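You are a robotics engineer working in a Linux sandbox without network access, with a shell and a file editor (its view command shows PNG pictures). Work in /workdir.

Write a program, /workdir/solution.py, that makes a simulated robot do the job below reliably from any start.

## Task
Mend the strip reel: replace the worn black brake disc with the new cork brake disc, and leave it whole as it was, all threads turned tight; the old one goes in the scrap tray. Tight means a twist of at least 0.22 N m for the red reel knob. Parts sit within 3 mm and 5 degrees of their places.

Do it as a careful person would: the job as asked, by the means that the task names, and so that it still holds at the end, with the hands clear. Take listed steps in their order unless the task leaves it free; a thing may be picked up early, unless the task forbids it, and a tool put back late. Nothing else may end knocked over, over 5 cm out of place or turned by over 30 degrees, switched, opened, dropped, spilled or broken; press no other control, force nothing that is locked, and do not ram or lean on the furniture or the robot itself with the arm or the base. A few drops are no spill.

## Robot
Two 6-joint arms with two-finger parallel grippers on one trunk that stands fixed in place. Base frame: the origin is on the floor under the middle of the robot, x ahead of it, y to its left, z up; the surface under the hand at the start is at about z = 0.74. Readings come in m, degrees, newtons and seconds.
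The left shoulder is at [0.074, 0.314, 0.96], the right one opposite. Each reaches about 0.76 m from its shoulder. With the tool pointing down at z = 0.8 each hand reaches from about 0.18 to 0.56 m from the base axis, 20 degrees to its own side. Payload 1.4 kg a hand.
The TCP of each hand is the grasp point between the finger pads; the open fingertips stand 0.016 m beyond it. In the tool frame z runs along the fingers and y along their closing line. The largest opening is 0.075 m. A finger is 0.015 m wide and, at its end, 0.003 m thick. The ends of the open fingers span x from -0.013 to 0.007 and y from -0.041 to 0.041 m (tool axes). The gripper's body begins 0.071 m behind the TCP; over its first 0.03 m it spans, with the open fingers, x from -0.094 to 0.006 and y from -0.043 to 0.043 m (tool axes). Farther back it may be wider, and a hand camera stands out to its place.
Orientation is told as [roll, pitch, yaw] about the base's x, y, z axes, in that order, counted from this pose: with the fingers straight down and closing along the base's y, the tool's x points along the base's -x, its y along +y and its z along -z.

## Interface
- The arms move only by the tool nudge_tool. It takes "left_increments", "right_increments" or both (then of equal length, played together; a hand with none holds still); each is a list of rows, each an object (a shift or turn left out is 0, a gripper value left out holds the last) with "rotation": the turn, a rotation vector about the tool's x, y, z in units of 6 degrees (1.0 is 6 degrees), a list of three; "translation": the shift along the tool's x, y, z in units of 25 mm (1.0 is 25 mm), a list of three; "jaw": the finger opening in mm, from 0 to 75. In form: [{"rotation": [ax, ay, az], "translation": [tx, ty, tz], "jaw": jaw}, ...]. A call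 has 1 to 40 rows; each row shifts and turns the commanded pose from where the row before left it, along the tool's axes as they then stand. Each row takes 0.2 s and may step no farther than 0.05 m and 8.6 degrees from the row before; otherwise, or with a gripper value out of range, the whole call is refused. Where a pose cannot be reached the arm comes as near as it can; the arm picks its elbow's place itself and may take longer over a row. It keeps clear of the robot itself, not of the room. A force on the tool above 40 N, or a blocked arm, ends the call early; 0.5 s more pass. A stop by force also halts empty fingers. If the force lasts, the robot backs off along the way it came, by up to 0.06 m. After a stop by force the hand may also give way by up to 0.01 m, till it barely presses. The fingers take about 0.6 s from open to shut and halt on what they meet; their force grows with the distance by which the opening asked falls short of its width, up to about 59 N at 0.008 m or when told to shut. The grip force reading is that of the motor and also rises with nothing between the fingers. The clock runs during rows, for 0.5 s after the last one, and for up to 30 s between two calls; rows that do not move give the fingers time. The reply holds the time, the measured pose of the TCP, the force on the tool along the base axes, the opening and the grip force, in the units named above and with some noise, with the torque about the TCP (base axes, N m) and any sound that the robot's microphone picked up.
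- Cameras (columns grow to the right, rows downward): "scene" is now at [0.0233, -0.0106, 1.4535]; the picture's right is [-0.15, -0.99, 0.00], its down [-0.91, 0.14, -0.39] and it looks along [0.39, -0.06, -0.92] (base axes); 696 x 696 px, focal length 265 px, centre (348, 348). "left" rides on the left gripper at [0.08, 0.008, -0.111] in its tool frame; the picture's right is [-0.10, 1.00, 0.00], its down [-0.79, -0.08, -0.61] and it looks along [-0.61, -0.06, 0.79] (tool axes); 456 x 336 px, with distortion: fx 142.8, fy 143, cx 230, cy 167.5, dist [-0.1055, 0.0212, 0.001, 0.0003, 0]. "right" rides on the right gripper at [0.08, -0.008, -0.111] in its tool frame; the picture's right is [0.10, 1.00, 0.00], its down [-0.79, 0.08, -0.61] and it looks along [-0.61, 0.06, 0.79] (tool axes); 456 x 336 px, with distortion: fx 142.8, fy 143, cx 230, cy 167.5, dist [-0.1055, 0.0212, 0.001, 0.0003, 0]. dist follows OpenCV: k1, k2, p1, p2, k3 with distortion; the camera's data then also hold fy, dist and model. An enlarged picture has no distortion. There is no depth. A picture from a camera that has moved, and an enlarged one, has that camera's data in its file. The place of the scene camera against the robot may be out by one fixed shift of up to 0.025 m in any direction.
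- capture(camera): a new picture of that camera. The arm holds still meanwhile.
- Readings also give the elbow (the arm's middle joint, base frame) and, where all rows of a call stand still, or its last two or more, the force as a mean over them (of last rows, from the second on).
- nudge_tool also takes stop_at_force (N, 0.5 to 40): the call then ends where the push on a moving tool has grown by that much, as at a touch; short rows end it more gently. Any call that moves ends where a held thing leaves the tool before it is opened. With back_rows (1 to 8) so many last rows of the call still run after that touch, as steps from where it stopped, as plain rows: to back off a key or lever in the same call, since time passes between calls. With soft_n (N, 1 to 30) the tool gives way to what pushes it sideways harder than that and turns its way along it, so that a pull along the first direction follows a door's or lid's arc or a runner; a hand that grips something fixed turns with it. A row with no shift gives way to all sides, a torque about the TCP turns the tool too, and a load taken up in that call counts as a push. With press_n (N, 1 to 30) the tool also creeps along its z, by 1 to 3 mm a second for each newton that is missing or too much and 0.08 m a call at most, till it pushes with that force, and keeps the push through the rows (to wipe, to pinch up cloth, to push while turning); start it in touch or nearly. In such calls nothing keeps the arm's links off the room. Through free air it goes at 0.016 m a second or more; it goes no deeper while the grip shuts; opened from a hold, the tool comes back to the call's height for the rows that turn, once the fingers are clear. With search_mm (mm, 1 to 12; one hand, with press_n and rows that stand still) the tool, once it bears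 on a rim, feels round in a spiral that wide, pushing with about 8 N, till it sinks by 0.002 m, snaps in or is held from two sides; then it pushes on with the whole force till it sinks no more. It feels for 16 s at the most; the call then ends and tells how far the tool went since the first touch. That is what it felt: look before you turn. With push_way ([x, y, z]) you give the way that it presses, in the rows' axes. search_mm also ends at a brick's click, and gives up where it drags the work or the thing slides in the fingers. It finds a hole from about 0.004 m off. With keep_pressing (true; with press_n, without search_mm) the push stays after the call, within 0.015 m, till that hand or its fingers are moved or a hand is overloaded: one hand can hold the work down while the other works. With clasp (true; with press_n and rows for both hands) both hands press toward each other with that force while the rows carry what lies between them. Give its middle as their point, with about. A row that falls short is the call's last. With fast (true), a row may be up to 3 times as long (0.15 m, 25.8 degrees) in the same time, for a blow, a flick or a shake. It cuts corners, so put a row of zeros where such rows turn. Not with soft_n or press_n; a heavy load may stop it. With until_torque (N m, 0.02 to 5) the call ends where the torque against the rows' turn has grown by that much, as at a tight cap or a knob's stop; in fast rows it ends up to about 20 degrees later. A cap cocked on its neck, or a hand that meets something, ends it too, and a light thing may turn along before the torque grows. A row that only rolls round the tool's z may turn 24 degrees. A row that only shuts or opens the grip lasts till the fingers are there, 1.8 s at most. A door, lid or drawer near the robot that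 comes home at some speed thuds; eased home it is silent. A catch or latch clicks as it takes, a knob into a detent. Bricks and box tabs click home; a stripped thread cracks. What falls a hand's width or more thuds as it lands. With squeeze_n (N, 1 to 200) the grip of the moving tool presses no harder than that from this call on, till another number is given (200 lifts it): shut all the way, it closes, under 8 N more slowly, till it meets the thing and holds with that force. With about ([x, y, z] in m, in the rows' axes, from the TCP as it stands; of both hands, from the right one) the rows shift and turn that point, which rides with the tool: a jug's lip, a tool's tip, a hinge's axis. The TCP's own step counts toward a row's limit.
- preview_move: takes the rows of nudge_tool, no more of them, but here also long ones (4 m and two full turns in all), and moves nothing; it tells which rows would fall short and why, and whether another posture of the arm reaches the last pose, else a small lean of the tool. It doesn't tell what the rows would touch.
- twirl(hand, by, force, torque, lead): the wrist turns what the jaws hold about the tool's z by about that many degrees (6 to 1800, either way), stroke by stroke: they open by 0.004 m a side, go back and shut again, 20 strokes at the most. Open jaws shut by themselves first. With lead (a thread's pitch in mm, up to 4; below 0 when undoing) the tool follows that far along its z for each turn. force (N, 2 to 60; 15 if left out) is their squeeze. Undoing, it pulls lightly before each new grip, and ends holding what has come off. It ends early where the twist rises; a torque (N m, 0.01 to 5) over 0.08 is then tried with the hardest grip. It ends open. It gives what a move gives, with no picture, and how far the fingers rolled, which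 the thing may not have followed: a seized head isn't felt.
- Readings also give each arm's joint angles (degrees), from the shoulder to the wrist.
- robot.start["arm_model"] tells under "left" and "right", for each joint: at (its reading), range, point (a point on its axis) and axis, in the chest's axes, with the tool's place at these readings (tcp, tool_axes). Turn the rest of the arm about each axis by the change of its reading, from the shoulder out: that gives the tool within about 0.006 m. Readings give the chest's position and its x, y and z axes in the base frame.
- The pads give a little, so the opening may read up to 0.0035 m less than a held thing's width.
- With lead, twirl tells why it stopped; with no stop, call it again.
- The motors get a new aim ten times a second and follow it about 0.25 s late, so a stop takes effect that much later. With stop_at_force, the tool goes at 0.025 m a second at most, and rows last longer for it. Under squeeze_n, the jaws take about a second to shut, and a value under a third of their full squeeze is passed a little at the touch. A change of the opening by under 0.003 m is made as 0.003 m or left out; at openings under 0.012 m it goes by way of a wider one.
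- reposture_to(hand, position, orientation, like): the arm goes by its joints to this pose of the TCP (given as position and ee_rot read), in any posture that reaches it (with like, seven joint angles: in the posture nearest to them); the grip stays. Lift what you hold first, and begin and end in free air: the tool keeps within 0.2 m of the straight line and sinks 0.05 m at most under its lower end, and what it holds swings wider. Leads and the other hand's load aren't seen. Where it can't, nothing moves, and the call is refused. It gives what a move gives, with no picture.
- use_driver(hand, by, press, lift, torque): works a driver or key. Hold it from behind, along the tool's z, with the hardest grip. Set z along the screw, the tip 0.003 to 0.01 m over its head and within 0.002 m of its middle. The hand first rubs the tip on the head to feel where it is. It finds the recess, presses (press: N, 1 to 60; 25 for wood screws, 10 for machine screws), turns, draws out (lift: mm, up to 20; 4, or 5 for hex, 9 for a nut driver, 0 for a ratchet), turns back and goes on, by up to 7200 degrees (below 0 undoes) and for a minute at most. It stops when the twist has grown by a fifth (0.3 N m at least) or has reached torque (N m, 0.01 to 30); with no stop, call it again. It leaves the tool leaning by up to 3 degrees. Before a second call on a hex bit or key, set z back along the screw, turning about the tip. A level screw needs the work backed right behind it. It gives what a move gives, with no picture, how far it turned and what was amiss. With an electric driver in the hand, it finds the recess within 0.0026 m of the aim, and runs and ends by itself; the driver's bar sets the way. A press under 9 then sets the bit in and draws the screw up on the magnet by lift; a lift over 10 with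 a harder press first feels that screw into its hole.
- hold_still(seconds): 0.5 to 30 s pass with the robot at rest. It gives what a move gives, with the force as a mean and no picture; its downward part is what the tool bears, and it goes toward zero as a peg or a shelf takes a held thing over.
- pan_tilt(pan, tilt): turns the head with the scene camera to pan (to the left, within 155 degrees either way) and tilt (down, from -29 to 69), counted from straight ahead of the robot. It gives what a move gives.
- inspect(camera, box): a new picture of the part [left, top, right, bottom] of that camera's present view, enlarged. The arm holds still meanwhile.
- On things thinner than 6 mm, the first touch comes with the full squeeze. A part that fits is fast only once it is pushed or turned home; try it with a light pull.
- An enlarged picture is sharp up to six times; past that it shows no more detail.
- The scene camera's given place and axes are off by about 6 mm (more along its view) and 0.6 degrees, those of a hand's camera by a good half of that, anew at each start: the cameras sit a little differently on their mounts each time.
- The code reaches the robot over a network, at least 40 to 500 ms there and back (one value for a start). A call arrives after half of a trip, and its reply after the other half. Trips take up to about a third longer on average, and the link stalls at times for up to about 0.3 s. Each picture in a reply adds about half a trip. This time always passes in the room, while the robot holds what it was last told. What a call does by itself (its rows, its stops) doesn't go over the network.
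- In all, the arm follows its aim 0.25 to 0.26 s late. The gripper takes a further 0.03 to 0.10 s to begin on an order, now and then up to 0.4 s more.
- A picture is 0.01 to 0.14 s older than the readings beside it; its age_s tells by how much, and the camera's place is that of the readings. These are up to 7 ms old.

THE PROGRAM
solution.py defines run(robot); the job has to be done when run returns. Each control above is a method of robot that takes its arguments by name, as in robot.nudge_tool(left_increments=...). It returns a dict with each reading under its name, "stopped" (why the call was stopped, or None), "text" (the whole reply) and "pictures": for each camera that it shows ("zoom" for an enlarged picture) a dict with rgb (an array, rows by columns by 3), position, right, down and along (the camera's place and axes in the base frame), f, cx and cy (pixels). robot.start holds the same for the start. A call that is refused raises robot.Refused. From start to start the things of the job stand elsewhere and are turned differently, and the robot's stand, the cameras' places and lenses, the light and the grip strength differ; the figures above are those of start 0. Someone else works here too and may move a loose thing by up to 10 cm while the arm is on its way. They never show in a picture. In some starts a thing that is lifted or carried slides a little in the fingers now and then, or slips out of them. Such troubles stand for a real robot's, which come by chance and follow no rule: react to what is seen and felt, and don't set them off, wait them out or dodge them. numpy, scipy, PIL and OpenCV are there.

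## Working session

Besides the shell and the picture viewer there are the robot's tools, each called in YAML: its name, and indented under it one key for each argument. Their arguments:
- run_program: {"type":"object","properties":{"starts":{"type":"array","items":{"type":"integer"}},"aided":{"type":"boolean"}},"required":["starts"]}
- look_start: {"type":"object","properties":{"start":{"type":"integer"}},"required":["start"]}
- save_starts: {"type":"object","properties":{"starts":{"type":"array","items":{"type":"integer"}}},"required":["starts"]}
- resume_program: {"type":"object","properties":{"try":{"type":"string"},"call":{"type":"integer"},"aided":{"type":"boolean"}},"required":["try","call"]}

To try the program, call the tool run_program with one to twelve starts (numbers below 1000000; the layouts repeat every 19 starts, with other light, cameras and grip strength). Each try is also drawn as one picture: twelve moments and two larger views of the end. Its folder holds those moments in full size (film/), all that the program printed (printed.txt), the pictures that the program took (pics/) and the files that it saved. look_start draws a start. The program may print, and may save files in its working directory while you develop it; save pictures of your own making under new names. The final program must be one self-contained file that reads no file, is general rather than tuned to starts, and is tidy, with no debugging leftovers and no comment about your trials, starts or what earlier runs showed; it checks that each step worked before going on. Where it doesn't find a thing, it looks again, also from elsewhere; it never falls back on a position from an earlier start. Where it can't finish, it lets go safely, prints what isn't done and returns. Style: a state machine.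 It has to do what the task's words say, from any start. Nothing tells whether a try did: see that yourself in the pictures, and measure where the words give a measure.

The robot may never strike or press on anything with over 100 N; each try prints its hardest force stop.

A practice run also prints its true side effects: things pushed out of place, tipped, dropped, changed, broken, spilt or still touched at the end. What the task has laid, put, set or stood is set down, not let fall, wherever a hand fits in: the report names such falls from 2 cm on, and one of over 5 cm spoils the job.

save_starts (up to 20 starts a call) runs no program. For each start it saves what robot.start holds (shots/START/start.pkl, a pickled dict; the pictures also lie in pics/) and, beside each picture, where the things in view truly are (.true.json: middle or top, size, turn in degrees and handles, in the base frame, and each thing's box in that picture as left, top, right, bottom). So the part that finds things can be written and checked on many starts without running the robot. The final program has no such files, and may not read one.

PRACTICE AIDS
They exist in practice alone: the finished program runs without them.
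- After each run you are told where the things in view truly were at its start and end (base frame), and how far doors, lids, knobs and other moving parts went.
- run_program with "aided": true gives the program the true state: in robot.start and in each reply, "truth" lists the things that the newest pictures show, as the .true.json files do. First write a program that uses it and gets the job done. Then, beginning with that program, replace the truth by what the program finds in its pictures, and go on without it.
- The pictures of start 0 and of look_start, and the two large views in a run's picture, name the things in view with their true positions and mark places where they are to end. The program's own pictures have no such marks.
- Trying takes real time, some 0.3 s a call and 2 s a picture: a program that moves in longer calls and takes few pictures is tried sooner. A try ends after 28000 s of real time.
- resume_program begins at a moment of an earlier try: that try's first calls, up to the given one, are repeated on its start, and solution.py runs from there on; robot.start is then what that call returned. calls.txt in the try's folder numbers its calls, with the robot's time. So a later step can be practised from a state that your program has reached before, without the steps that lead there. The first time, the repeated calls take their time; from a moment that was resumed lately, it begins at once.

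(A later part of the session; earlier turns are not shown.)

```bash
cd /workdir/dev; cat vis.py
```

```text
from contextlib import suppress
from functools import partial
from itertools import islice, product

import cv2
import numpy as np
from scipy.ndimage import gaussian_filter1d
from scipy.spatial.transform import Rotation

MM = 1e-3
UP = np.array([0.0, 0.0, 1.0])
DOWN = np.diag([-1.0, 1.0, -1.0])


def unit(v):
    return v / np.linalg.norm(v, axis=-1, keepdims=True)


def rot(vector):
    return Rotation.from_rotvec(vector).as_matrix()


def spin(degrees):
    return rot(UP * np.radians(degrees))


def swing(a, b):
    """The smallest rotation that takes direction a to direction b."""
    axis = np.cross(a, b)
    sine = np.linalg.norm(axis)
    return np.eye(3) if sine < 1e-9 else rot(axis / sine * np.arctan2(sine, a @ b))


def angle(a, b):
    return np.degrees(np.arctan2(np.linalg.norm(np.cross(a, b)), a @ b))


def ring(centre, radius, count=16):
    a = np.linspace(0, 2 * np.pi, count, endpoint=False)
    return centre + radius * np.c_[np.cos(a), np.sin(a), 0 * a]


class Pose:
    def __init__(self, p, R=None):
        self.p = np.array(p, float)
        self.R = np.eye(3) if R is None else np.array(R, float)

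    def __matmul__(self, other):
        return Pose(self.p + self.R @ other.p, self.R @ other.R)

    def inv(self):
        return Pose(-self.R.T @ self.p, self.R.T)

    def apply(self, points):
        return np.asarray(points) @ self.R.T + self.p

    def shifted(self, by):
        return Pose(self.p + by, self.R)

    @property
    def axis(self):
        return self.R[:, 2]


class View:
    """An undistorted picture with its camera."""

    def __init__(self, picture, gains=1.0):
        self.rgb = (picture["rgb"] * gains).astype(np.float32)
        axes = np.array([picture["right"], picture["down"], picture["along"]]).T
        self.camera = Pose(picture["position"], Rotation.from_matrix(axes).as_matrix())
        self.f = picture["f"]
        self.centre = np.array([picture["cx"], picture["cy"]]) - 0.5
        self.free = np.ones(self.rgb.shape[:2], np.uint8)
        self.maps = {}

    def project(self, points):
        q = (points - self.camera.p) @ self.camera.R
        return q[..., :2] / np.maximum(q[..., 2:], 1e-3) * self.f + self.centre

    def rays(self, uv):
        q = (np.asarray(uv, float) - self.centre) / self.f
        return np.concatenate([q, np.ones_like(q[..., :1])], -1) @ self.camera.R.T

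    def on_plane(self, uv, z):
        rays = self.rays(uv)
        return self.camera.p + rays * (z - self.camera.p[2]) / rays[..., 2:]

    def scale(self, point):
        """Pixels to a metre at this point."""
        return self.f / max((point - self.camera.p) @ self.camera.axis, 0.02)

    def shows(self, uv, margin=3):
        h, w = self.free.shape
        ij = np.rint(uv).astype(int)
        inside = (ij >= margin).all(-1) & (ij[..., 0] < w - margin) & (ij[..., 1] < h - margin)
        return inside & (self.free[np.clip(ij[..., 1], 0, h - 1), np.clip(ij[..., 0], 0, w - 1)] > 0)

    def map(self, name):
        """A colour measure that is high on one kind of surface, whatever the light."""
        if name not in self.maps:
            r, g, b = cv2.split(cv2.GaussianBlur(self.rgb, (0, 0), 0.7))
            total = r + g + b + 25
            self.maps[name] = {
                "warm": lambda: 4.0 * (r - g) / total,
                "yellow": lambda: 3.0 * (np.minimum(r, g) - b) / total,
                "dark": lambda: -np.log(np.maximum(r, g) + 12),
                "black": lambda: -0.6 * np.log(np.maximum(r, g) + 12) - 2.5 * (abs(r - g) + np.maximum(g - b, 0)) / total,
                "light": lambda: np.log(r + 12),
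            }[name]()
        return self.maps[name]

    def cover(self, points):
        """Mask what lies behind these points."""
        hull = cv2.convexHull(np.rint(self.project(points)).clip(-1e4, 1e4).astype(np.int32))
        cv2.fillConvexPoly(self.free, hull, 0)

    def from_above(self, centre, span, z, cell):
        """The points of a level square, their colours, and which of them are in sight."""
        steps = np.arange(-span, span + cell / 2, cell)
        grid = np.stack(np.meshgrid(centre[0] + steps, centre[1] + steps, [z], indexing="ij"), -1)[:, :, 0]
        uv = self.project(grid)
        blur = max(0.7, 0.4 * cell * self.scale(np.r_[centre[:2], z]))
        return grid, sample(cv2.GaussianBlur(self.rgb, (0, 0), blur), uv), self.shows(uv, 1)


def white_balance(rgb):
    """Gains that give the bench in this picture its usual colour."""
    r, g, b = cv2.split(cv2.GaussianBlur(rgb, (0, 0), 2).astype(float))
    bench = (g > 1.5 * r) & (b > 0.75 * g) & (b < 1.3 * g) & (g > 45)
    if bench.mean() < 0.01:
        return np.ones(3)
    return np.array([0.5 / np.median(r[bench] / g[bench]), 1.0, 1 / np.median(b[bench] / g[bench])])


def painted(rgb, paint):
    """Which of these colours are of that kind."""
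    red, blue = (rgb[..., 0] + 2) / (rgb[..., 1] + 4), (rgb[..., 2] + 4) / (rgb[..., 1] + 4)
    low, high, palest, bluest = {"bench": (0.25, 0.68, 0.8, 1.22), "floor": (0.0, 0.8, 1.22, 9.0),
                                 "red": (1.9, 99.0, 0.6, 9.0), "yellow": (0.95, 1.6, 0.0, 0.62),
                                 "tan": (1.08, 1.9, 0.3, 0.82), "brass": (0.98, 1.9, 0.0, 0.85),
                                 "grey": (np.where(rgb[..., 1] < 35, 0.62, 0.76), 1.9, 0.8, 1.4)}[paint]
    return (red > low) & (red < high) & (blue > palest) & (blue < bluest)


def sample(image, uv):
    uv = uv.astype(np.float32)
    flat = uv.reshape(uv.shape[0], -1, 2)
    out = cv2.remap(image, flat[..., 0], flat[..., 1], cv2.INTER_LINEAR, borderMode=cv2.BORDER_REPLICATE)
    return out.reshape(uv.shape[:-1] + image.shape[2:])


class Shape:
    """The edges of an upright part, in mm, with the origin in the middle of its foot; rough is how far they stray."""

    def __init__(self, rough=0.0):
        self.edges, self.solids, self.rough = [], [], rough

    def rim(self, colour, r, z, half=0, hole=False):
        """A circle: all of it, the half towards the camera (1) or the other half (-1)."""
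        def points(eye):
            out = ring(0, 1, int(np.clip(3 * r, 40, 160)))
            out = out[half * (out @ eye - r) >= 0]
            return out * r + UP * z, np.cross(UP, out), -out if hole else out
        self.edges.append((colour, points))
        return self

    def end(self, colour, r, z):
        """The part of a cylinder's outline that its end at this distance from its middle makes."""
        def points(eye):
            out = ring(0, 1, 40)
            out = out[(out @ eye > r) != (eye[2] / z > 1)]
            return out * r + UP * z, np.cross(UP, out), out + UP * np.sign(z)
        self.edges.append((colour, points))
        return self

    def laid(self, r):
        """This cylinder, given round its middle, as it lies on its side along x."""
        lying = Pose(UP * r, rot([0, np.pi / 2, 0]))

        def points(eye, make):
            where, along, out = make(lying.inv().apply(eye))
            return lying.apply(where), along @ lying.R.T, out @ lying.R.T
        self.edges = [(colour, partial(points, make=make)) for colour, make in self.edges]
        return self

    def wall(self, colour, r, z0, z1):
        def points(eye):
            far = np.hypot(*eye[:2])
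            a = np.arctan2(eye[1], eye[0]) + np.array([-1, 1]) * np.arccos(min(r / far, 1))
            z = np.arange(z0 + 1, z1 - 0.9, 2.0) if far > 1.3 * r else np.zeros(0)
            out = np.repeat(np.c_[np.cos(a), np.sin(a), 0 * a], len(z), 0)
            return out * r + np.outer(np.tile(z, 2), UP), 0 * out + UP, out
        self.edges.append((colour, points))
        return self

    def bar(self, colour, a, b, out, thickness=0.0):
        """A straight edge: its foot where its side faces the camera, else its top."""
        a, b = np.array(a, float), np.array(b, float)
        count = max(2, int(np.linalg.norm(b - a) / 3))
        p = a + np.outer((np.arange(count) + 0.5) / count, b - a)
        self.edges.append((colour, lambda eye: (p + UP * thickness * ((eye - a) @ out < 0), 0 * p + unit(b - a), 0 * p + out)))
        return self

    def solid(self, r, z0, z1):
        self.solids.append((r, z0, z1))
        return self

    def drum(self, colour, r, z0, z1):
        """The outline of a cylinder."""
        return self.rim(colour, r, z1, -1).rim(colour, r, z0, 1).wall(colour, r, z0, z1).solid(r, z0, z1)

    def hides(self, points, eye):
        hidden = np.zeros(len(points), bool)
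        ray = eye - points
        nearest = -(points[:, :2] * ray[:, :2]).sum(1) / (ray[:, :2] ** 2).sum(1)
        for r, z0, z1 in self.solids:
            t0, t1 = (np.maximum((z - points[:, 2]) / ray[:, 2], 0) for z in (z0, z1))
            across = points[:, :2] + np.clip(nearest, t0, t1)[:, None] * ray[:, :2]
            hidden |= (t1 > 0.004) & (np.linalg.norm(across, axis=1) < r - 0.3)
        return hidden

    def outline(self, view, pose):
        """The edge points in sight, with their normals in the picture and their colour measures."""
        eye = pose.inv().apply(view.camera.p) / MM
        found = [make(eye) for _, make in self.edges]
        points, along, out = (np.concatenate(x) for x in zip(*found))
        edge = np.repeat(np.arange(len(found)), [len(x[0]) for x in found])
        uv, ahead, aside = (view.project(pose.apply(p * MM)) for p in (points, points + 0.1 * along, points + 0.1 * out))
        normal = unit((ahead - uv)[:, ::-1] * [1, -1] + 1e-12)
        normal *= np.sign((normal * (aside - uv)).sum(1))[:, None]
        keep = view.shows(uv) & ~self.hides(points, eye)
        return points[keep] * MM, uv[keep], normal[keep], edge[keep]


def find_edges(view, shape, uv, normal, edge, reach):
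    """How far along each normal the expected change of colour lies, and how strong it is."""
    t = np.arange(-np.ceil(reach) - 3, np.ceil(reach) + 3.1, 0.5)
    side = normal[:, ::-1] * [1, -1]
    grid = (uv[:, None, None] + t[:, None, None] * normal[:, None, None]
            + np.array([-1.2, 0, 1.2])[:, None] * side[:, None, None])
    colours = np.array([c for c, _ in shape.edges])[edge]
    profile = np.zeros(grid.shape[:2], np.float32)
    for colour in set(colours):
        profile[colours == colour] = sample(view.map(colour), grid[colours == colour]).mean(2)
    fall = -8 * gaussian_filter1d(profile, 1.6, axis=1, order=1)
    best = np.argmax(np.minimum(fall, 0.6 + 0.1 * fall) * np.exp(-0.5 * (t / reach) ** 2) * (abs(t) <= reach), 1)
    rows = np.arange(len(uv))
    strength = fall[rows, best]
    rgb = sample(view.rgb, grid).mean(2)
    change = np.linalg.norm(gaussian_filter1d(rgb, 1.6, axis=1, order=1), axis=2)
    peak = np.argmax(change * (abs(t - t[best][:, None]) <= 1.6), 1).clip(1, len(t) - 2)
    a, b, c = (change[rows, peak + k] for k in (-1, 0, 1))
    strength[(b < a) | (b < c)] = 0
    return t[peak] + 0.25 * (a - c) / np.minimum(a - 2 * b + c, -1e-6), strength


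def nudged(pose, x):
    return Pose(pose.p + x[:3] * MM, rot(np.radians(x[3:])) @ pose.R)


def refine(view, shape, pose, loose=(30, 30, 30, 5, 5, 0), prior=None, reaches=(3, 2, 1.2, 0.8, 0.6)):
    """Fit a shape to the picture's edges; loose tells how far (mm, degrees) it may be from the prior."""
    prior = prior or pose
    stiff = 1 / np.maximum(loose, 1e-3)
    x = np.r_[(pose.p - prior.p) / MM, np.degrees(Rotation.from_matrix(pose.R @ prior.R.T).as_rotvec())]
    share = 0.0
    rough = shape.rough * MM * view.scale(pose.p)
    for reach in reaches:
        pose = nudged(prior, x)
        points, uv, normal, edge = shape.outline(view, pose)
        if len(points) < 12:
            return pose, 0.0
        reach = max(2.0, 2 * rough, reach * MM * view.scale(pose.p))
        offset, strength = find_edges(view, shape, uv, normal, edge, reach)
        seen = (normal * uv).sum(1) + offset
        trust = np.clip((strength - 0.06) / 0.15, 0, 1)

        def misses(y):
            return (normal * view.project(nudged(prior, y).apply(points))).sum(1) - seen

        for width in (0.6, 0.35, 0.22, 0.22):
            miss = misses(x)
            slope = np.stack([(misses(x + 0.01 * e) - miss) / 0.01 for e in np.eye(6)], 1)
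            weight = trust / (1 + (miss / max(0.5, 1.5 * rough, width * reach)) ** 2) ** 2
            x = x - np.linalg.solve(slope.T @ (slope * weight[:, None]) + np.diag(stiff ** 2),
                                    slope.T @ (weight * miss) + stiff ** 2 * x)
        share = np.mean((abs(misses(x)) < max(1.3, rough)) & (trust > 0.3))
    return nudged(prior, x), share


def search(view, shape, pose, span, depth, turns=(0,)):
    """The place within span (across) and depth (up or down) at which the shape's outline shows best."""
    pixels = view.scale(pose.p)
    step = max(span / 22, 1.5 / pixels)
    blur = max(1.0, 0.6 * step * pixels)
    across = np.arange(-span, span + step / 2, step)
    sight = unit(view.camera.p - pose.p)
    shifts = np.stack(np.meshgrid(across, across, [0.0]), -1).reshape(-1, 3)
    slopes = {}
    for colour in {c for c, _ in shape.edges}:
        image = cv2.GaussianBlur(view.map(colour), (0, 0), blur)
        slopes[colour] = np.dstack([cv2.Sobel(image, -1, 1, 0), cv2.Sobel(image, -1, 0, 1)]) * (blur * 2.5 / 8)
    best = (-1.0, pose)
    for turn in turns:
        for lift in np.linspace(-depth, depth, 2 * int(depth / 0.004) + 1):
            start = Pose(pose.p + sight * lift / sight[2], pose.R @ spin(turn))
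            points, _, normal, edge = shape.outline(Unbounded(view), start)
            pick = np.linspace(0, len(points) - 1, min(len(points), 110)).astype(int)
            uv = view.project(start.apply(points[pick]) + shifts[:, None])
            colours = np.array([c for c, _ in shape.edges])[edge[pick]]
            match = np.zeros(uv.shape[:2])
            for colour in set(colours):
                own = colours == colour
                slope = sample(slopes[colour], uv[:, own])
                size = np.linalg.norm(slope, axis=2) + 1e-6
                facing = np.maximum(-(slope * normal[pick][own]).sum(2) / size, 0)
                match[:, own] = facing ** 6 * size / (size + 0.25)
            shown = view.shows(uv)
            score = (match * shown).sum(1) / np.maximum(shown.sum(1), 0.6 * len(pick))
            if score.max() > best[0]:
                best = (score.max(), start.shifted(shifts[score.argmax()]))
    return best[1]


class Unbounded:
    """A view's camera without the picture's borders."""

    def __init__(self, view):
        self.camera, self.project = view.camera, view.project

    def shows(self, uv):
        return np.ones(uv.shape[:-1], bool)
```

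```bash
cd /workdir/dev; cat core.py
```

```text
from vis import *
#---

TABLE = 0.74
CRUISE = 0.888
WIDE = 75.0
TIP = np.array([7.0, 0.0, 13.0])
HEEL = np.array([-13.0, 0.0, 16.0])
TIP_THICKNESS = 3.1
FINGER = np.array([(8, -0.5, 15), (8, 4, 15), (-14, -0.5, 17), (8, 8, -6), (8, 34, -50), (8, 34, -75),
                   (8, -0.5, -75), (-62, -0.5, -75)], float)


class Trouble(Exception):
    """A step did not work."""


def upright(p, yaw, lean=0.0):
    """A tool that points down, or outward from there by lean degrees."""
    return Pose(p, spin(yaw) @ rot([0, -np.radians(lean), 0]) @ DOWN)


def heading(R):
    """The yaw of a tool or a part, told by its y axis."""
    return np.degrees(np.arctan2(-R[0, 1], R[1, 1]))


def at_height(pose, z):
    return Pose([*pose.p[:2], z], pose.R)


def apart(a, b):
    """The level distance between points."""
    return np.linalg.norm((a - b)[..., :2], axis=-1)


def wrap(degrees, period=360.0):
    return (degrees + period / 2) % period - period / 2


def between(a, b):
    """The angle between two orientations."""
    return np.degrees(Rotation.from_matrix(a.T @ b).magnitude())


def blend(a, b, t):
    turn = Rotation.from_matrix(a.R.T @ b.R).as_rotvec()
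    return Pose(a.p + t * (b.p - a.p), a.R @ rot(t * turn))


def camera_of(picture):
    axes = np.array([picture["right"], picture["down"], picture["along"]]).T
    return Pose(picture["position"], Rotation.from_matrix(axes).as_matrix())


class Link:
    """The robot with its newest readings."""

    def __init__(self, robot):
        self.robot, self.readings = robot, dict(robot.start)
        self.gains = {name: white_balance(picture["rgb"]) for name, picture in robot.start["pictures"].items()}

    def __call__(self, control, **arguments):
        try:
            reply = getattr(self.robot, control)(**arguments)
        except self.robot.Refused as refusal:
            raise Trouble(f"{control} was refused: {refusal}") from None
        self.readings.update(reply)
        return reply

    def zoom(self, camera, uv):
        """An enlarged picture of the part of the camera's view that holds these pixels."""
        size = np.array(self.robot.start["pictures"][camera]["rgb"].shape[1::-1])
        low = np.clip(uv.min(0), 0, size - 24)
        high = np.clip(uv.max(0), low + 24, size)
        box = [int(round(x)) for x in (*low, *high)]
        return View(self("inspect", camera=camera, box=box)["pictures"]["zoom"], self.gains[camera])


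class Hand:
    """One arm. Its poses are true ones: what its camera sees corrects what its motors read."""

    SPREAD = np.r_[np.radians([1.0, 1.0, 3.0, 4.0, 2.0, 0.35, 0.35, 1.0, 1.0]),
                   np.array([6, 6, 8, 8, 8, 3, 3, 3, 3]) * MM]

    def __init__(self, link, side):
        self.link, self.side = link, side
        start = link.robot.start
        model = start["arm_model"][side]
        chest = np.array(start["chest position"])
        joints = np.array(model["point"]) + chest
        tool = Pose(model["tcp"] + chest, Rotation.from_matrix(np.array(model["tool_axes"]).T).as_matrix())
        self.base = np.r_[joints[0, :2], joints[1, 2]]
        self.links = [np.linalg.norm(a - b) for a, b in
                      ((joints[1], self.base), (joints[3], joints[1]), (joints[4], joints[3]))]
        self.crank = tool.inv().apply(joints[6]) * [1, 1, 0]
        self.wrist = np.diff(np.r_[tool.inv().apply(joints[4:6])[:, 2], 0])
        self.limits = np.array(model["range"])
        self.lens = start["pictures"][side]
        self.aim = self.reading()
        self.given_mount = self.aim.inv() @ camera_of(self.lens)
        self.mount = self.given_mount
        self.error = np.zeros(len(self.SPREAD))
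        self.sightings, self.barred = [], []
        self.ready = self.unseen = False
        self.held = self.grip = None
        self.tries = 0

    def read(self, name):
        return np.array(self.link.readings[f"{self.side}_{name}"], float)

    def reading(self):
        return Pose(self.read("position"), Rotation.from_euler("xyz", self.read("ee_rot"), degrees=True).as_matrix() @ DOWN)

    @property
    def pose(self):
        return self.corrected(self.reading())

    @property
    def goal(self):
        return self.corrected(self.aim)

    @property
    def width(self):
        return float(self.read("width")) / MM

    def bearing(self, point):
        return np.degrees(np.arctan2(*(point - self.base)[1::-1]))

    def effects(self, read):
        """How each of the arm's errors shifts and turns the tool at this pose."""
        roll = read.apply(self.crank)
        out = unit((roll - self.base) * [1, 1, 0])
        side, none = np.cross(UP, out), np.zeros(3)
        far, high = ((roll - self.base) @ out - 0.42) / 0.2, (roll[2] - 0.85) / 0.2
        turns = [(UP, self.base), (side, self.base), (read.axis, roll), (side, roll), (out, roll),
                 (read.R[:, 0], read.p), (read.R[:, 1], read.p), (side * far, roll), (side * high, roll)]
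        shifts = [out, side, UP, *np.eye(3)[:2], out * far, out * high, UP * far, UP * high]
        return np.array([np.r_[np.cross(axis, read.p - point), axis] for axis, point in turns]
                        + [np.r_[shift, none] for shift in shifts]).T

    def corrected(self, read):
        change = self.effects(read) @ self.error
        return Pose(read.p + change[:3], rot(change[3:]) @ read.R)

    def command_for(self, pose):
        read = pose
        for _ in range(4):
            change = self.effects(read) @ self.error
            read = Pose(pose.p - change[:3], rot(-change[3:]) @ pose.R)
        return read

    def learn(self, view, seen, place, doubt):
        """Fit the arm's errors to all sightings of upright things at known places (doubt: mm and degrees)."""
        self.sightings.append((view.read, self.effects(view.read), view.tool.inv() @ seen, np.array(place),
                               np.r_[np.array(doubt[:3]) * MM, np.radians([doubt[3]] * 2)]))
        for _ in range(3):
            matrix, vector = np.diag(self.SPREAD ** -2), -self.error / self.SPREAD ** 2
            for read, effects, relative, where, sigma in self.sightings:
                change = effects @ self.error
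                tool = Pose(read.p + change[:3], rot(change[3:]) @ read.R)
                thing = tool @ relative
                miss = np.r_[thing.p - where, thing.axis[:2]] / sigma
                slope = np.r_[effects[:3] + np.cross(effects[3:].T, thing.p - tool.p).T,
                              np.cross(effects[3:].T, thing.axis).T[:2]] / sigma[:, None]
                weight = 1 / np.sqrt(1 + (miss / 2.5) ** 2)
                matrix += slope.T @ (slope * weight[:, None])
                vector -= slope.T @ (miss * weight)
            self.error = self.error + np.linalg.solve(matrix, vector)
        return self.corrected(view.read) @ view.tool.inv() @ seen

    def slack(self, pose):
        """Degrees left to the nearest end of a joint's range at this pose; negative out of reach."""
        read = self.command_for(pose)
        hub = read.apply(self.crank) - self.wrist[1] * read.axis - self.base
        out = unit(hub * [1, 1, 0])
        side = np.cross(UP, out)
        down = unit(read.axis - (read.axis @ side) * side)
        arm = hub - self.wrist[0] * down
        offset, upper, fore = self.links
        r, z = arm @ out - offset, arm[2]
        cosine = (r * r + z * z - upper ** 2 - fore ** 2) / (2 * upper * fore)
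        if cosine > 1:
            return -30.0 * cosine
        bend = np.arccos(max(cosine, -1))
        forearm = np.arctan2(z, r) - np.arctan2(upper * np.sin(bend), fore + upper * np.cos(bend))
        pitch = 76.2 + np.degrees(forearm - np.arctan2(down @ out, -down[2]))
        roll = angle(-read.R[:, 0], np.cross(down, side))
        return min(self.limits[4, 1] - pitch, self.limits[6, 1] - roll, (np.degrees(bend) - 8) / 2,
                   self.limits[3, 1] - 13.8 - np.degrees(bend))

    def rows(self, poses):
        """Rows that take the aim through these read poses."""
        rows, last = [], self.aim
        for pose in poses:
            step = last.inv() @ pose
            rows.append({"translation": (step.p / 0.025).tolist(),
                         "rotation": (Rotation.from_matrix(step.R).as_rotvec(degrees=True) / 6).tolist()})
            last = pose
        return rows

    def path(self, goals, step, turn=7.0):
        poses, last = [], self.goal
        for goal in goals:
            count = int(max(np.linalg.norm(goal.p - last.p) / step, between(last.R, goal.R) / turn)) + 1
            poses += [self.command_for(blend(last, goal, (i + 1) / count)) for i in range(count)]
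            last = goal
        return poses

    def nudge(self, rows, **options):
        return self.link("nudge_tool", **{f"{self.side}_increments": rows}, **options)

    def move(self, *goals, step=0.025, turn=7.0, jaw=None, rest=0, **options):
        """Go through these poses; tells why the move was stopped, if it was."""
        poses = self.path(goals, step, turn)
        poses += poses[-1:] * rest
        for first in range(0, len(poses), 40):
            part = poses[first:first + 40]
            rows = self.rows(part)
            if jaw is not None:
                rows[0]["jaw"] = jaw
            reply = self.nudge(rows, **options)
            short = any(name.startswith(f"{self.side} hand out of reach") for name in reply)
            stopped = reply["stopped"] or next((name for name in reply if " leant on " in name), None)
            self.aim = self.reading() if stopped or short else part[-1]
            if stopped:
                return stopped
            if short and np.linalg.norm(self.aim.p - part[-1].p) > 0.008:
                self.barred.append(goals[-1])
                return "out of reach"
        return None

    def go(self, *goals, **options):
        """A move on which nothing should be met."""
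        stopped = self.move(*goals, **options)
        if stopped:
            raise Trouble(f"the {self.side} hand was stopped on its way: {stopped}")

    def settle(self, goal, within=0.001):
        """Bring the free hand right to this pose, against sag and friction."""
        for _ in range(3):
            self.aim = self.reading()
            if np.linalg.norm(self.pose.p - goal.p) < within and between(self.pose.R, goal.R) < 1.0:
                return
            self.go(goal, step=0.015, rest=1)

    def lower(self, goal, force, step=0.003):
        """Go slowly toward this pose; tells whether something was met on the way."""
        return self.move(goal, step=step, stop_at_force=force, rest=1) is not None

    def feel_for_hole(self):
        """Press the held part on what it has met, and feel round till it sinks."""
        self.nudge([{}] * 2, press_n=6, search_mm=6)
        self.aim = self.reading()

    def polar(self, pose):
        """Bearing, radius and height about the shoulder, with the tool's yaw and lean against the arm."""
        bearing = self.bearing(pose.p)
        lean = swing(-UP, spin(-bearing) @ pose.axis)
        yaw = heading(lean.T @ spin(-bearing) @ pose.R)
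        return np.r_[bearing, np.hypot(*(pose.p - self.base)[:2]), pose.p[2], yaw, Rotation.from_matrix(lean).as_rotvec()]

    def within_reach(self, polar):
        """The pose with these polar values, drawn in and set upright as far as the arm needs."""
        turn = spin(polar[0])
        radii = np.arange(polar[1], min(polar[1], 0.3) - 0.001, -0.004)
        for radius, lean in [(radius, 1) for radius in radii] + [(radii[-1], lean) for lean in np.linspace(0.9, 0, 10)]:
            pose = Pose([*(self.base + radius * turn[:, 0])[:2], polar[2]], turn @ rot(lean * polar[4:]) @ spin(polar[3]) @ DOWN)
            if self.slack(pose) > 1:
                break
        return pose

    def travel(self, *goals, jaw=None):
        """Go up to cruising height, and from there round the shoulder to each of these poses."""
        self.aim = self.reading()
        stops = [self.polar(pose) for pose in (self.goal, at_height(self.goal, max(self.goal.p[2], CRUISE)), *goals)]
        poses = []
        for a, b in zip(stops, stops[1:]):
            count = int(np.max(abs(b - a)[:4] / [4, 0.025, 0.02, 6.5])) + 1
            poses += [self.within_reach(a + (b - a) * (i + 1) / count) for i in range(count)]
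        self.go(*poses, step=0.045, turn=8.0, jaw=jaw, rest=1)

    def stow(self):
        """Draw the hand in and aside, out of the head's sight of the bench."""
        side = np.sign(self.base[1])
        home = self.polar(upright(self.base * [1, 1, 0] + [0.16, 0.2 * side, 0.98], 30 * side))
        near = self.polar(self.pose)
        near[1:3], near[4:] = home[1:3], 0
        if np.linalg.norm(self.pose.p - self.within_reach(home).p) > 0.02:
            self.travel(self.within_reach(near), self.within_reach(home))

    def set_jaw(self, opening, **options):
        return self.nudge([{"jaw": float(opening)}, {}], **options)

    def look(self, points):
        """An enlarged picture of these points, with the fingers masked."""
        seen = (self.pose @ self.mount).inv().apply(points)
        seen[:, 2] = np.maximum(seen[:, 2], 0.65 * np.linalg.norm(seen[:, :2], axis=1))
        lens = self.lens
        matrix = np.array([[lens["f"], 0, lens["cx"]], [0, lens.get("fy", lens["f"]), lens["cy"]], [0, 0, 1]])
        uv = cv2.projectPoints(seen, np.zeros(3), np.zeros(3), matrix, np.array(lens.get("dist", np.zeros(5)), float))[0]
        view = self.link.zoom(self.side, uv.reshape(-1, 2))
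        view.read = view.camera @ self.given_mount.inv()
        view.tool = self.corrected(view.read)
        view.camera = view.tool @ self.mount
        for sign in (-1, 1):
            view.cover(view.tool.apply((FINGER + [0, self.width / 2, 0]) * [1, sign, 1] * MM))
        return view

    def find_fingertips(self):
        """Place the camera against the open fingers, seen over the bare bench."""
        half = (self.width + TIP_THICKNESS) / 2
        corners = [(x, y, TIP[2]) for x in (-14, 26) for y in (-half - 13, half + 13)]
        self.mount = self.given_mount
        view = self.look(self.pose.apply(np.array(corners) * MM))
        x, y = np.meshgrid(np.arange(-10, 22, 0.1), np.arange(-11, 11, 0.1), indexing="ij")
        tips = []
        for sign in (-1, 1):
            plane = np.dstack([x, y + sign * half, 0 * x + TIP[2]])
            warmth = sample(view.map("warm"), view.project(view.tool.apply(plane * MM)))
            bench, finger = np.median(warmth[-30:]), np.percentile(warmth[:40], 92)
            covered = warmth > (bench + finger) / 2
            end = np.argmax(covered.sum(1) < 12)
            if finger - bench < 0.25 or end < 30 or covered[end + 15:].mean() > 0.01 or covered[end - 12].sum() > 45:
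                return False
            tips.append([x[end, 0], plane[end - 12:end - 4, :, 1][covered[end - 12:end - 4]].mean(), TIP[2]])
        tips, eye = np.array(tips), self.mount.p / MM
        off = eye + (tips.mean(0) - eye) * 2 * half / (tips[1, 1] - tips[0, 1]) - TIP
        if np.linalg.norm(off) > 14 or abs(tips[1, 0] - tips[0, 0]) > 2.5:
            return False
        self.mount = self.given_mount.shifted(-off * MM)
        return True
```

```bash
cd /workdir/dev; cat shapes.py
```

```text
from core import *
#---

MATCHED, SURE = 0.55, 0.85


def disc_shape(top, foot, face):
    return (Shape().rim(top, 27, 10.4, -1).rim(foot, 27, 0.8, 1).rim(face, 27, 10.7, 1)
            .rim(face, 6.75, 9.8, hole=True))


def flange_shape():
    return Shape().rim("warm", 70, 2.3, -1).rim("warm", 70, 0.4, 1)


def reel_shape():
    return flange_shape().rim("dark", 15, 23.2, -1).solid(15, 0, 24.5)


def base_shape():
    return Shape().rim("warm", 55, 9, -1).rim("light", 55, 9.5, 1).solid(27, 9, 47)


def keeper_shape():
    shape = Shape().rim("black", 23, 22.8, -1).rim("black", 23, 3.2, 1).solid(23, 0, 22.8)
    for k in range(6):
        turn = spin(60 * k)
        for a, b, out in (((27, 6.6), (67, 6.6), (0, 1)), ((27, -6.6), (67, -6.6), (0, -1)), ((68, -5), (68, 5), (1, 0))):
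            shape.bar("black", turn @ (*a, 0), turn @ (*b, 0), turn @ (*out, 0), 3.2)
    return shape


def spring_shape():
    return Shape().drum("yellow", 11.5, 0.4, 19.6).rim("light", 11.5, 19.6, 1).rim("light", 6.8, 19.6, hole=True)


def knob_shape():
    return Shape(rough=0.9).rim("warm", 17.7, 19.5, -1).rim("warm", 18.2, 0.5, 1).wall("warm", 18.1, 0, 20).solid(17, 0, 19.5)


def lying_shape(r, half, colour="warm", rough=0.0):
    return Shape(rough).wall(colour, r, -half, half).end(colour, r, -half).end(colour, r, half).laid(r)


def share(mask, shown, kernel, least):
    """Round each cell, the share of the kernel's cells in sight that the mask holds."""
    kernel = kernel.astype(np.float32) / kernel.sum()
    found, total = (cv2.filter2D(m.astype(np.float32), -1, kernel, borderType=cv2.BORDER_CONSTANT)
                    for m in (mask & shown, shown))
    return found / np.maximum(total, least)


def square(half, cell):
    steps = np.arange(-int(half / cell), int(half / cell) + 1) * cell
    return np.stack(np.meshgrid(steps, steps, [0.0], indexing="ij"), -1)[:, :, 0]


class Post:
    """An upright cylinder that the hands keep clear of."""

    def __init__(self, foot, radius, height):
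        self.pose, self.radius, self.height = Pose(foot), radius, height

    def distance(self, points):
        return apart(points, self.pose.p) - self.radius

    def away(self, point):
        """The way that a part tilts which leans on it at this point."""
        return unit((point - self.pose.p) * [1, 1, 0])


class Part:
    """A part of the reel: its looks and measures (given in mm), and where it is now.

    It is gripped round its core, with the fingertips clear above its foot; seat is the height of that foot over
    the bench when the part is on the spindle. A fall may leave it turned by 90 or 180 degrees: then its pose is
    that of the spot under its middle, and if it lies on its side, the x of that pose runs from foot to top.
    """

    def __init__(self, name, shapes, paint, radius, core, height, seat, clear, brim=0, symmetry=0, shows_tilt=True,
                 lying=None, capped=False):
        self.name, self.shapes, self.paint, self.symmetry, self.shows_tilt = name, shapes, paint, symmetry, shows_tilt
        self.radius, self.core, self.height, self.clear, self.brim = np.array([radius, core, height, clear, brim]) * MM
        self.seat = TABLE + seat * MM
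        self.blob, self.face = (self.radius, self.brim) if paint == "brass" else (self.core, self.height)
        self.opening = min(WIDE, 2 * core + 18)
        self.lying, self.capped, self.turned = lying, capped, 0
        self.pose = self.place = self.yaw = None

    @property
    def top(self):
        return 2 * self.core if self.turned == 90 else self.height

    def hull(self, pose, margin=0.0):
        return pose.apply(np.r_[ring(0 * UP, self.radius + margin), ring(UP * self.top, self.core + margin)])

    def tiers(self):
        """Upright cylinders that hold it as it lies."""
        rise = self.radius * np.hypot(*self.pose.axis[:2])
        core = Post(self.pose.p, self.core, rise + self.top)
        return [core, Post(self.pose.p, self.radius, rise + self.brim)] if self.brim else [core]

    def grip(self, lean):
        """Its pose in a tool that takes it with this lean."""
        R = upright(0 * UP, 0, lean).R
        lowest = (np.array([TIP, HEEL]) @ R.T)[:, 2].min()
        pads = R @ (np.clip(0.3 * lean, -6, 2), 0, 10)
        return Pose([-pads[0] * MM, 0, self.clear - lowest * MM], R).inv()

    def match(self, view, shape, guess, span, depth, tilt):
        """The pose within span of the guess at which this shape fits best, and the share of its edges that show."""
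        if shape is self.lying:
            turns, tilt, patch = np.arange(-90, 90, 7.5), 0, ring(UP * 1.7 * self.core, 0.3 * self.core, 40)
        else:
            turns = np.arange(0, self.symmetry, 5) - self.symmetry / 2 if self.symmetry else (0,)
            tilt, patch = tilt * self.shows_tilt, ring(UP * self.face, 0.8 * self.blob, 40)
        pose = search(view, shape, guess, span, depth, turns)
        loose = (20, 20, 2 * depth / MM, tilt, tilt, 5 if len(turns) > 1 else 0)
        pose, matched = refine(view, shape, pose, loose, Pose(guess.p, pose.R))
        uv = view.project(pose.apply(patch))
        colours = sample(view.rgb, uv[:, None])[view.shows(uv), 0]
        return pose, matched if len(colours) >= 8 and painted(colours, self.paint).mean() > 0.35 else 0.0

    def fit(self, view, guess, span, depth=0.004, tilt=3.0):
        """Its pose in this picture, if it stands within span of the guess."""
        for shape in self.shapes:
            pose, matched = self.match(view, shape, guess, span, depth, tilt)
            if matched > MATCHED:
                return pose
        return None

    def fit_resting(self, view, guesses, span, depth=0.004, tilt=3.0):
        """Its pose near the best of these guesses, be it standing or turned over."""
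        best, found, lies = MATCHED, None, False
        for guess in guesses:
            steep = angle(guess.axis, UP)
            for shape in self.shapes + [self.lying] * bool(self.lying and steep < 5):
                if shape is self.lying and best > SURE:
                    break
                pose, matched = self.match(view, shape, guess, span, depth, tilt)
                matched -= 0.001 * steep + 0.05 * (shape is not self.shapes[0])
                if matched > best and abs(pose.p[2] - guess.p[2]) < 0.008 + 1.5 * depth:
                    best, found, lies = matched, pose, shape is self.lying
        if found is None:
            return None
        self.turned = 90 if lies else 180 * self.shows_hole(view, found @ Pose(UP * self.height))
        towards = unit(found.inv().apply(view.camera.p))[0]
        if lies and self.capped and abs(towards) > 0.2:
            end = found @ Pose([np.sign(towards) * self.height / 2, 0, self.core], rot([0, np.pi / 2, 0]))
            if self.shows_hole(view, end) == (towards > 0):
                return Pose(found.p, found.R @ spin(180))
        return found

    def shows_hole(self, view, face):
        """Whether the face at this pose is the open one of a capped part."""
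        middle, around = (np.median(sample(view.map("light"), view.project(face.apply(ring(0, r)))[:, None]))
                          for r in (0.003, 0.01))
        return self.capped and middle < around - 0.3

    def patches(self, view, centre, span, allowed):
        """The middles of the best few patches of its colour and size within span of this point."""
        cell = max(self.blob / 7, 0.002)
        grid, rgb, shown = view.from_above(centre, span + self.radius, centre[2] + self.face / 2, cell)
        far = np.linalg.norm(square(self.radius + 0.018, cell), axis=2)
        around = (far > self.radius + 0.006) & (far < self.radius + 0.018)
        coloured, bench = painted(rgb, self.paint), painted(rgb, "bench")
        if self.paint == "grey" and (bench & shown).any():
            coloured &= rgb[..., 1] < np.median(rgb[bench & shown, 1])
        score = share(coloured, shown, far < self.blob, 0.7) - share(coloured, shown, around, 0.5)
        score *= (score > 0.25) * allowed(grid) * (1 + 2 * share(bench, shown, around, 0.5))
        for _ in range(4):
            best = np.unravel_index(score.argmax(), score.shape)
            if score[best] <= 0:
                return
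            yield grid[best]
            score[apart(grid, grid[best]) < self.blob + 0.01] = 0

    def find(self, view, guess, span, allowed, **options):
        """Its pose, if it rests within span of the guess and at that height."""
        for patch in self.patches(view, guess.p, span, allowed):
            pose = self.fit_resting(view, [Pose([*patch[:2], guess.p[2]], guess.R)], 0.015, **options)
            if pose:
                return pose
        return None


class Tray:
    name, height, floor, radius = "scrap tray", 0.025, TABLE + 0.004, 0.082
    HALF = np.array([0.065, 0.05])

    def __init__(self):
        self.pose, self.place = None, "bench"

    def hull(self, pose, margin=0.0):
        x, y = self.HALF + margin
        return pose.apply([(i, j, z) for i in (-x, x) for j in (-y, y) for z in (0, self.height)])

    def distance(self, points, pose=None):
        """How far these points lie outside its rim; negative inside."""
        over = abs((pose or self.pose).inv().apply(points)[..., :2]) - self.HALF
        return np.linalg.norm(np.maximum(over, 0), axis=-1) + np.minimum(over.max(-1), 0)

    def away(self, point):
        """The way that a part tilts which leans on its rim at this point."""
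        return unit(np.array([abs(self.distance(point + step)) - abs(self.distance(point - step))
                              for step in np.eye(3) * MM]) + 1e-9)

    def find(self, view, guess, span, allowed, **_):
        """Its pose, as that of a steel-grey oblong with the bench all round it."""
        cell = 0.002 if span < 0.15 else 0.004
        grid, rgb, shown = view.from_above(guess.p, span + self.radius, TABLE + self.height, cell)
        grey, bench = painted(rgb, "grey"), painted(rgb, "bench")
        usable = allowed(grid) & (apart(grid, guess.p) < span)
        best = (0.6, None)
        for yaw in range(0, 180, 4):
            out = self.distance(square(0.1, cell), Pose(0 * UP, spin(yaw)))
            score = (share(~bench, shown, (out < 0) & (out > -0.012), 0.5) - share(grey, shown, (out > 0) & (out < 0.012), 0.4))
            score *= usable & (share(grey, shown, out < 0, 0.4) > 0.6) & (share(bench, shown, (out > 0.005) & (out < 0.03), 0.4) > 0.5)
            if score.max() > best[0]:
                best = (score.max(), Pose([*grid.reshape(-1, 3)[score.argmax(), :2], TABLE], spin(yaw)))
        return best[1]


class Bench:
    """What the head camera tells of the bench around the things of the job."""

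    CELL, CARD_LEAN = 0.005, 0.45

    def __init__(self, view, hulls):
        self.grid, rgb, shown = view.from_above(np.array([0.4, 0.0]), 0.8, TABLE, self.CELL)
        for hull in hulls:
            view.cover(hull)
        behind = shown & ~view.shows(view.project(self.grid), 1)
        other = cv2.medianBlur((~(painted(rgb, "bench") & shown | behind)).astype(np.uint8), 3)
        tall = cv2.medianBlur((other & ~painted(rgb, "floor") & shown & (self.grid[..., 0] > 0.27)).astype(np.uint8), 7)
        self.maps = {name: cv2.distanceTransform(1 - mask, cv2.DIST_L2, 5) * self.CELL
                     for name, mask in (("other", other), ("tall", tall))}

    def distance(self, kind, points):
        """How far these points lie from what is not bench ("other"), or from what may stand on it ("tall")."""
        cells = np.rint((points - self.grid[0, 0])[..., :2] / self.CELL).astype(int).clip(0, len(self.grid) - 1)
        return self.maps[kind][cells[..., 0], cells[..., 1]]

    def headroom(self, points):
        """The gap between these points and what stands about: low things, and at the back cards that lean away."""
        high = points[:, 2] - TABLE
        feet = points - np.outer(high, [self.CARD_LEAN, 0, 0])
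        return np.minimum(self.distance("tall", points) + 0.2 * high, np.maximum(self.distance("tall", feet), 0.44 - feet[:, 0]))
```

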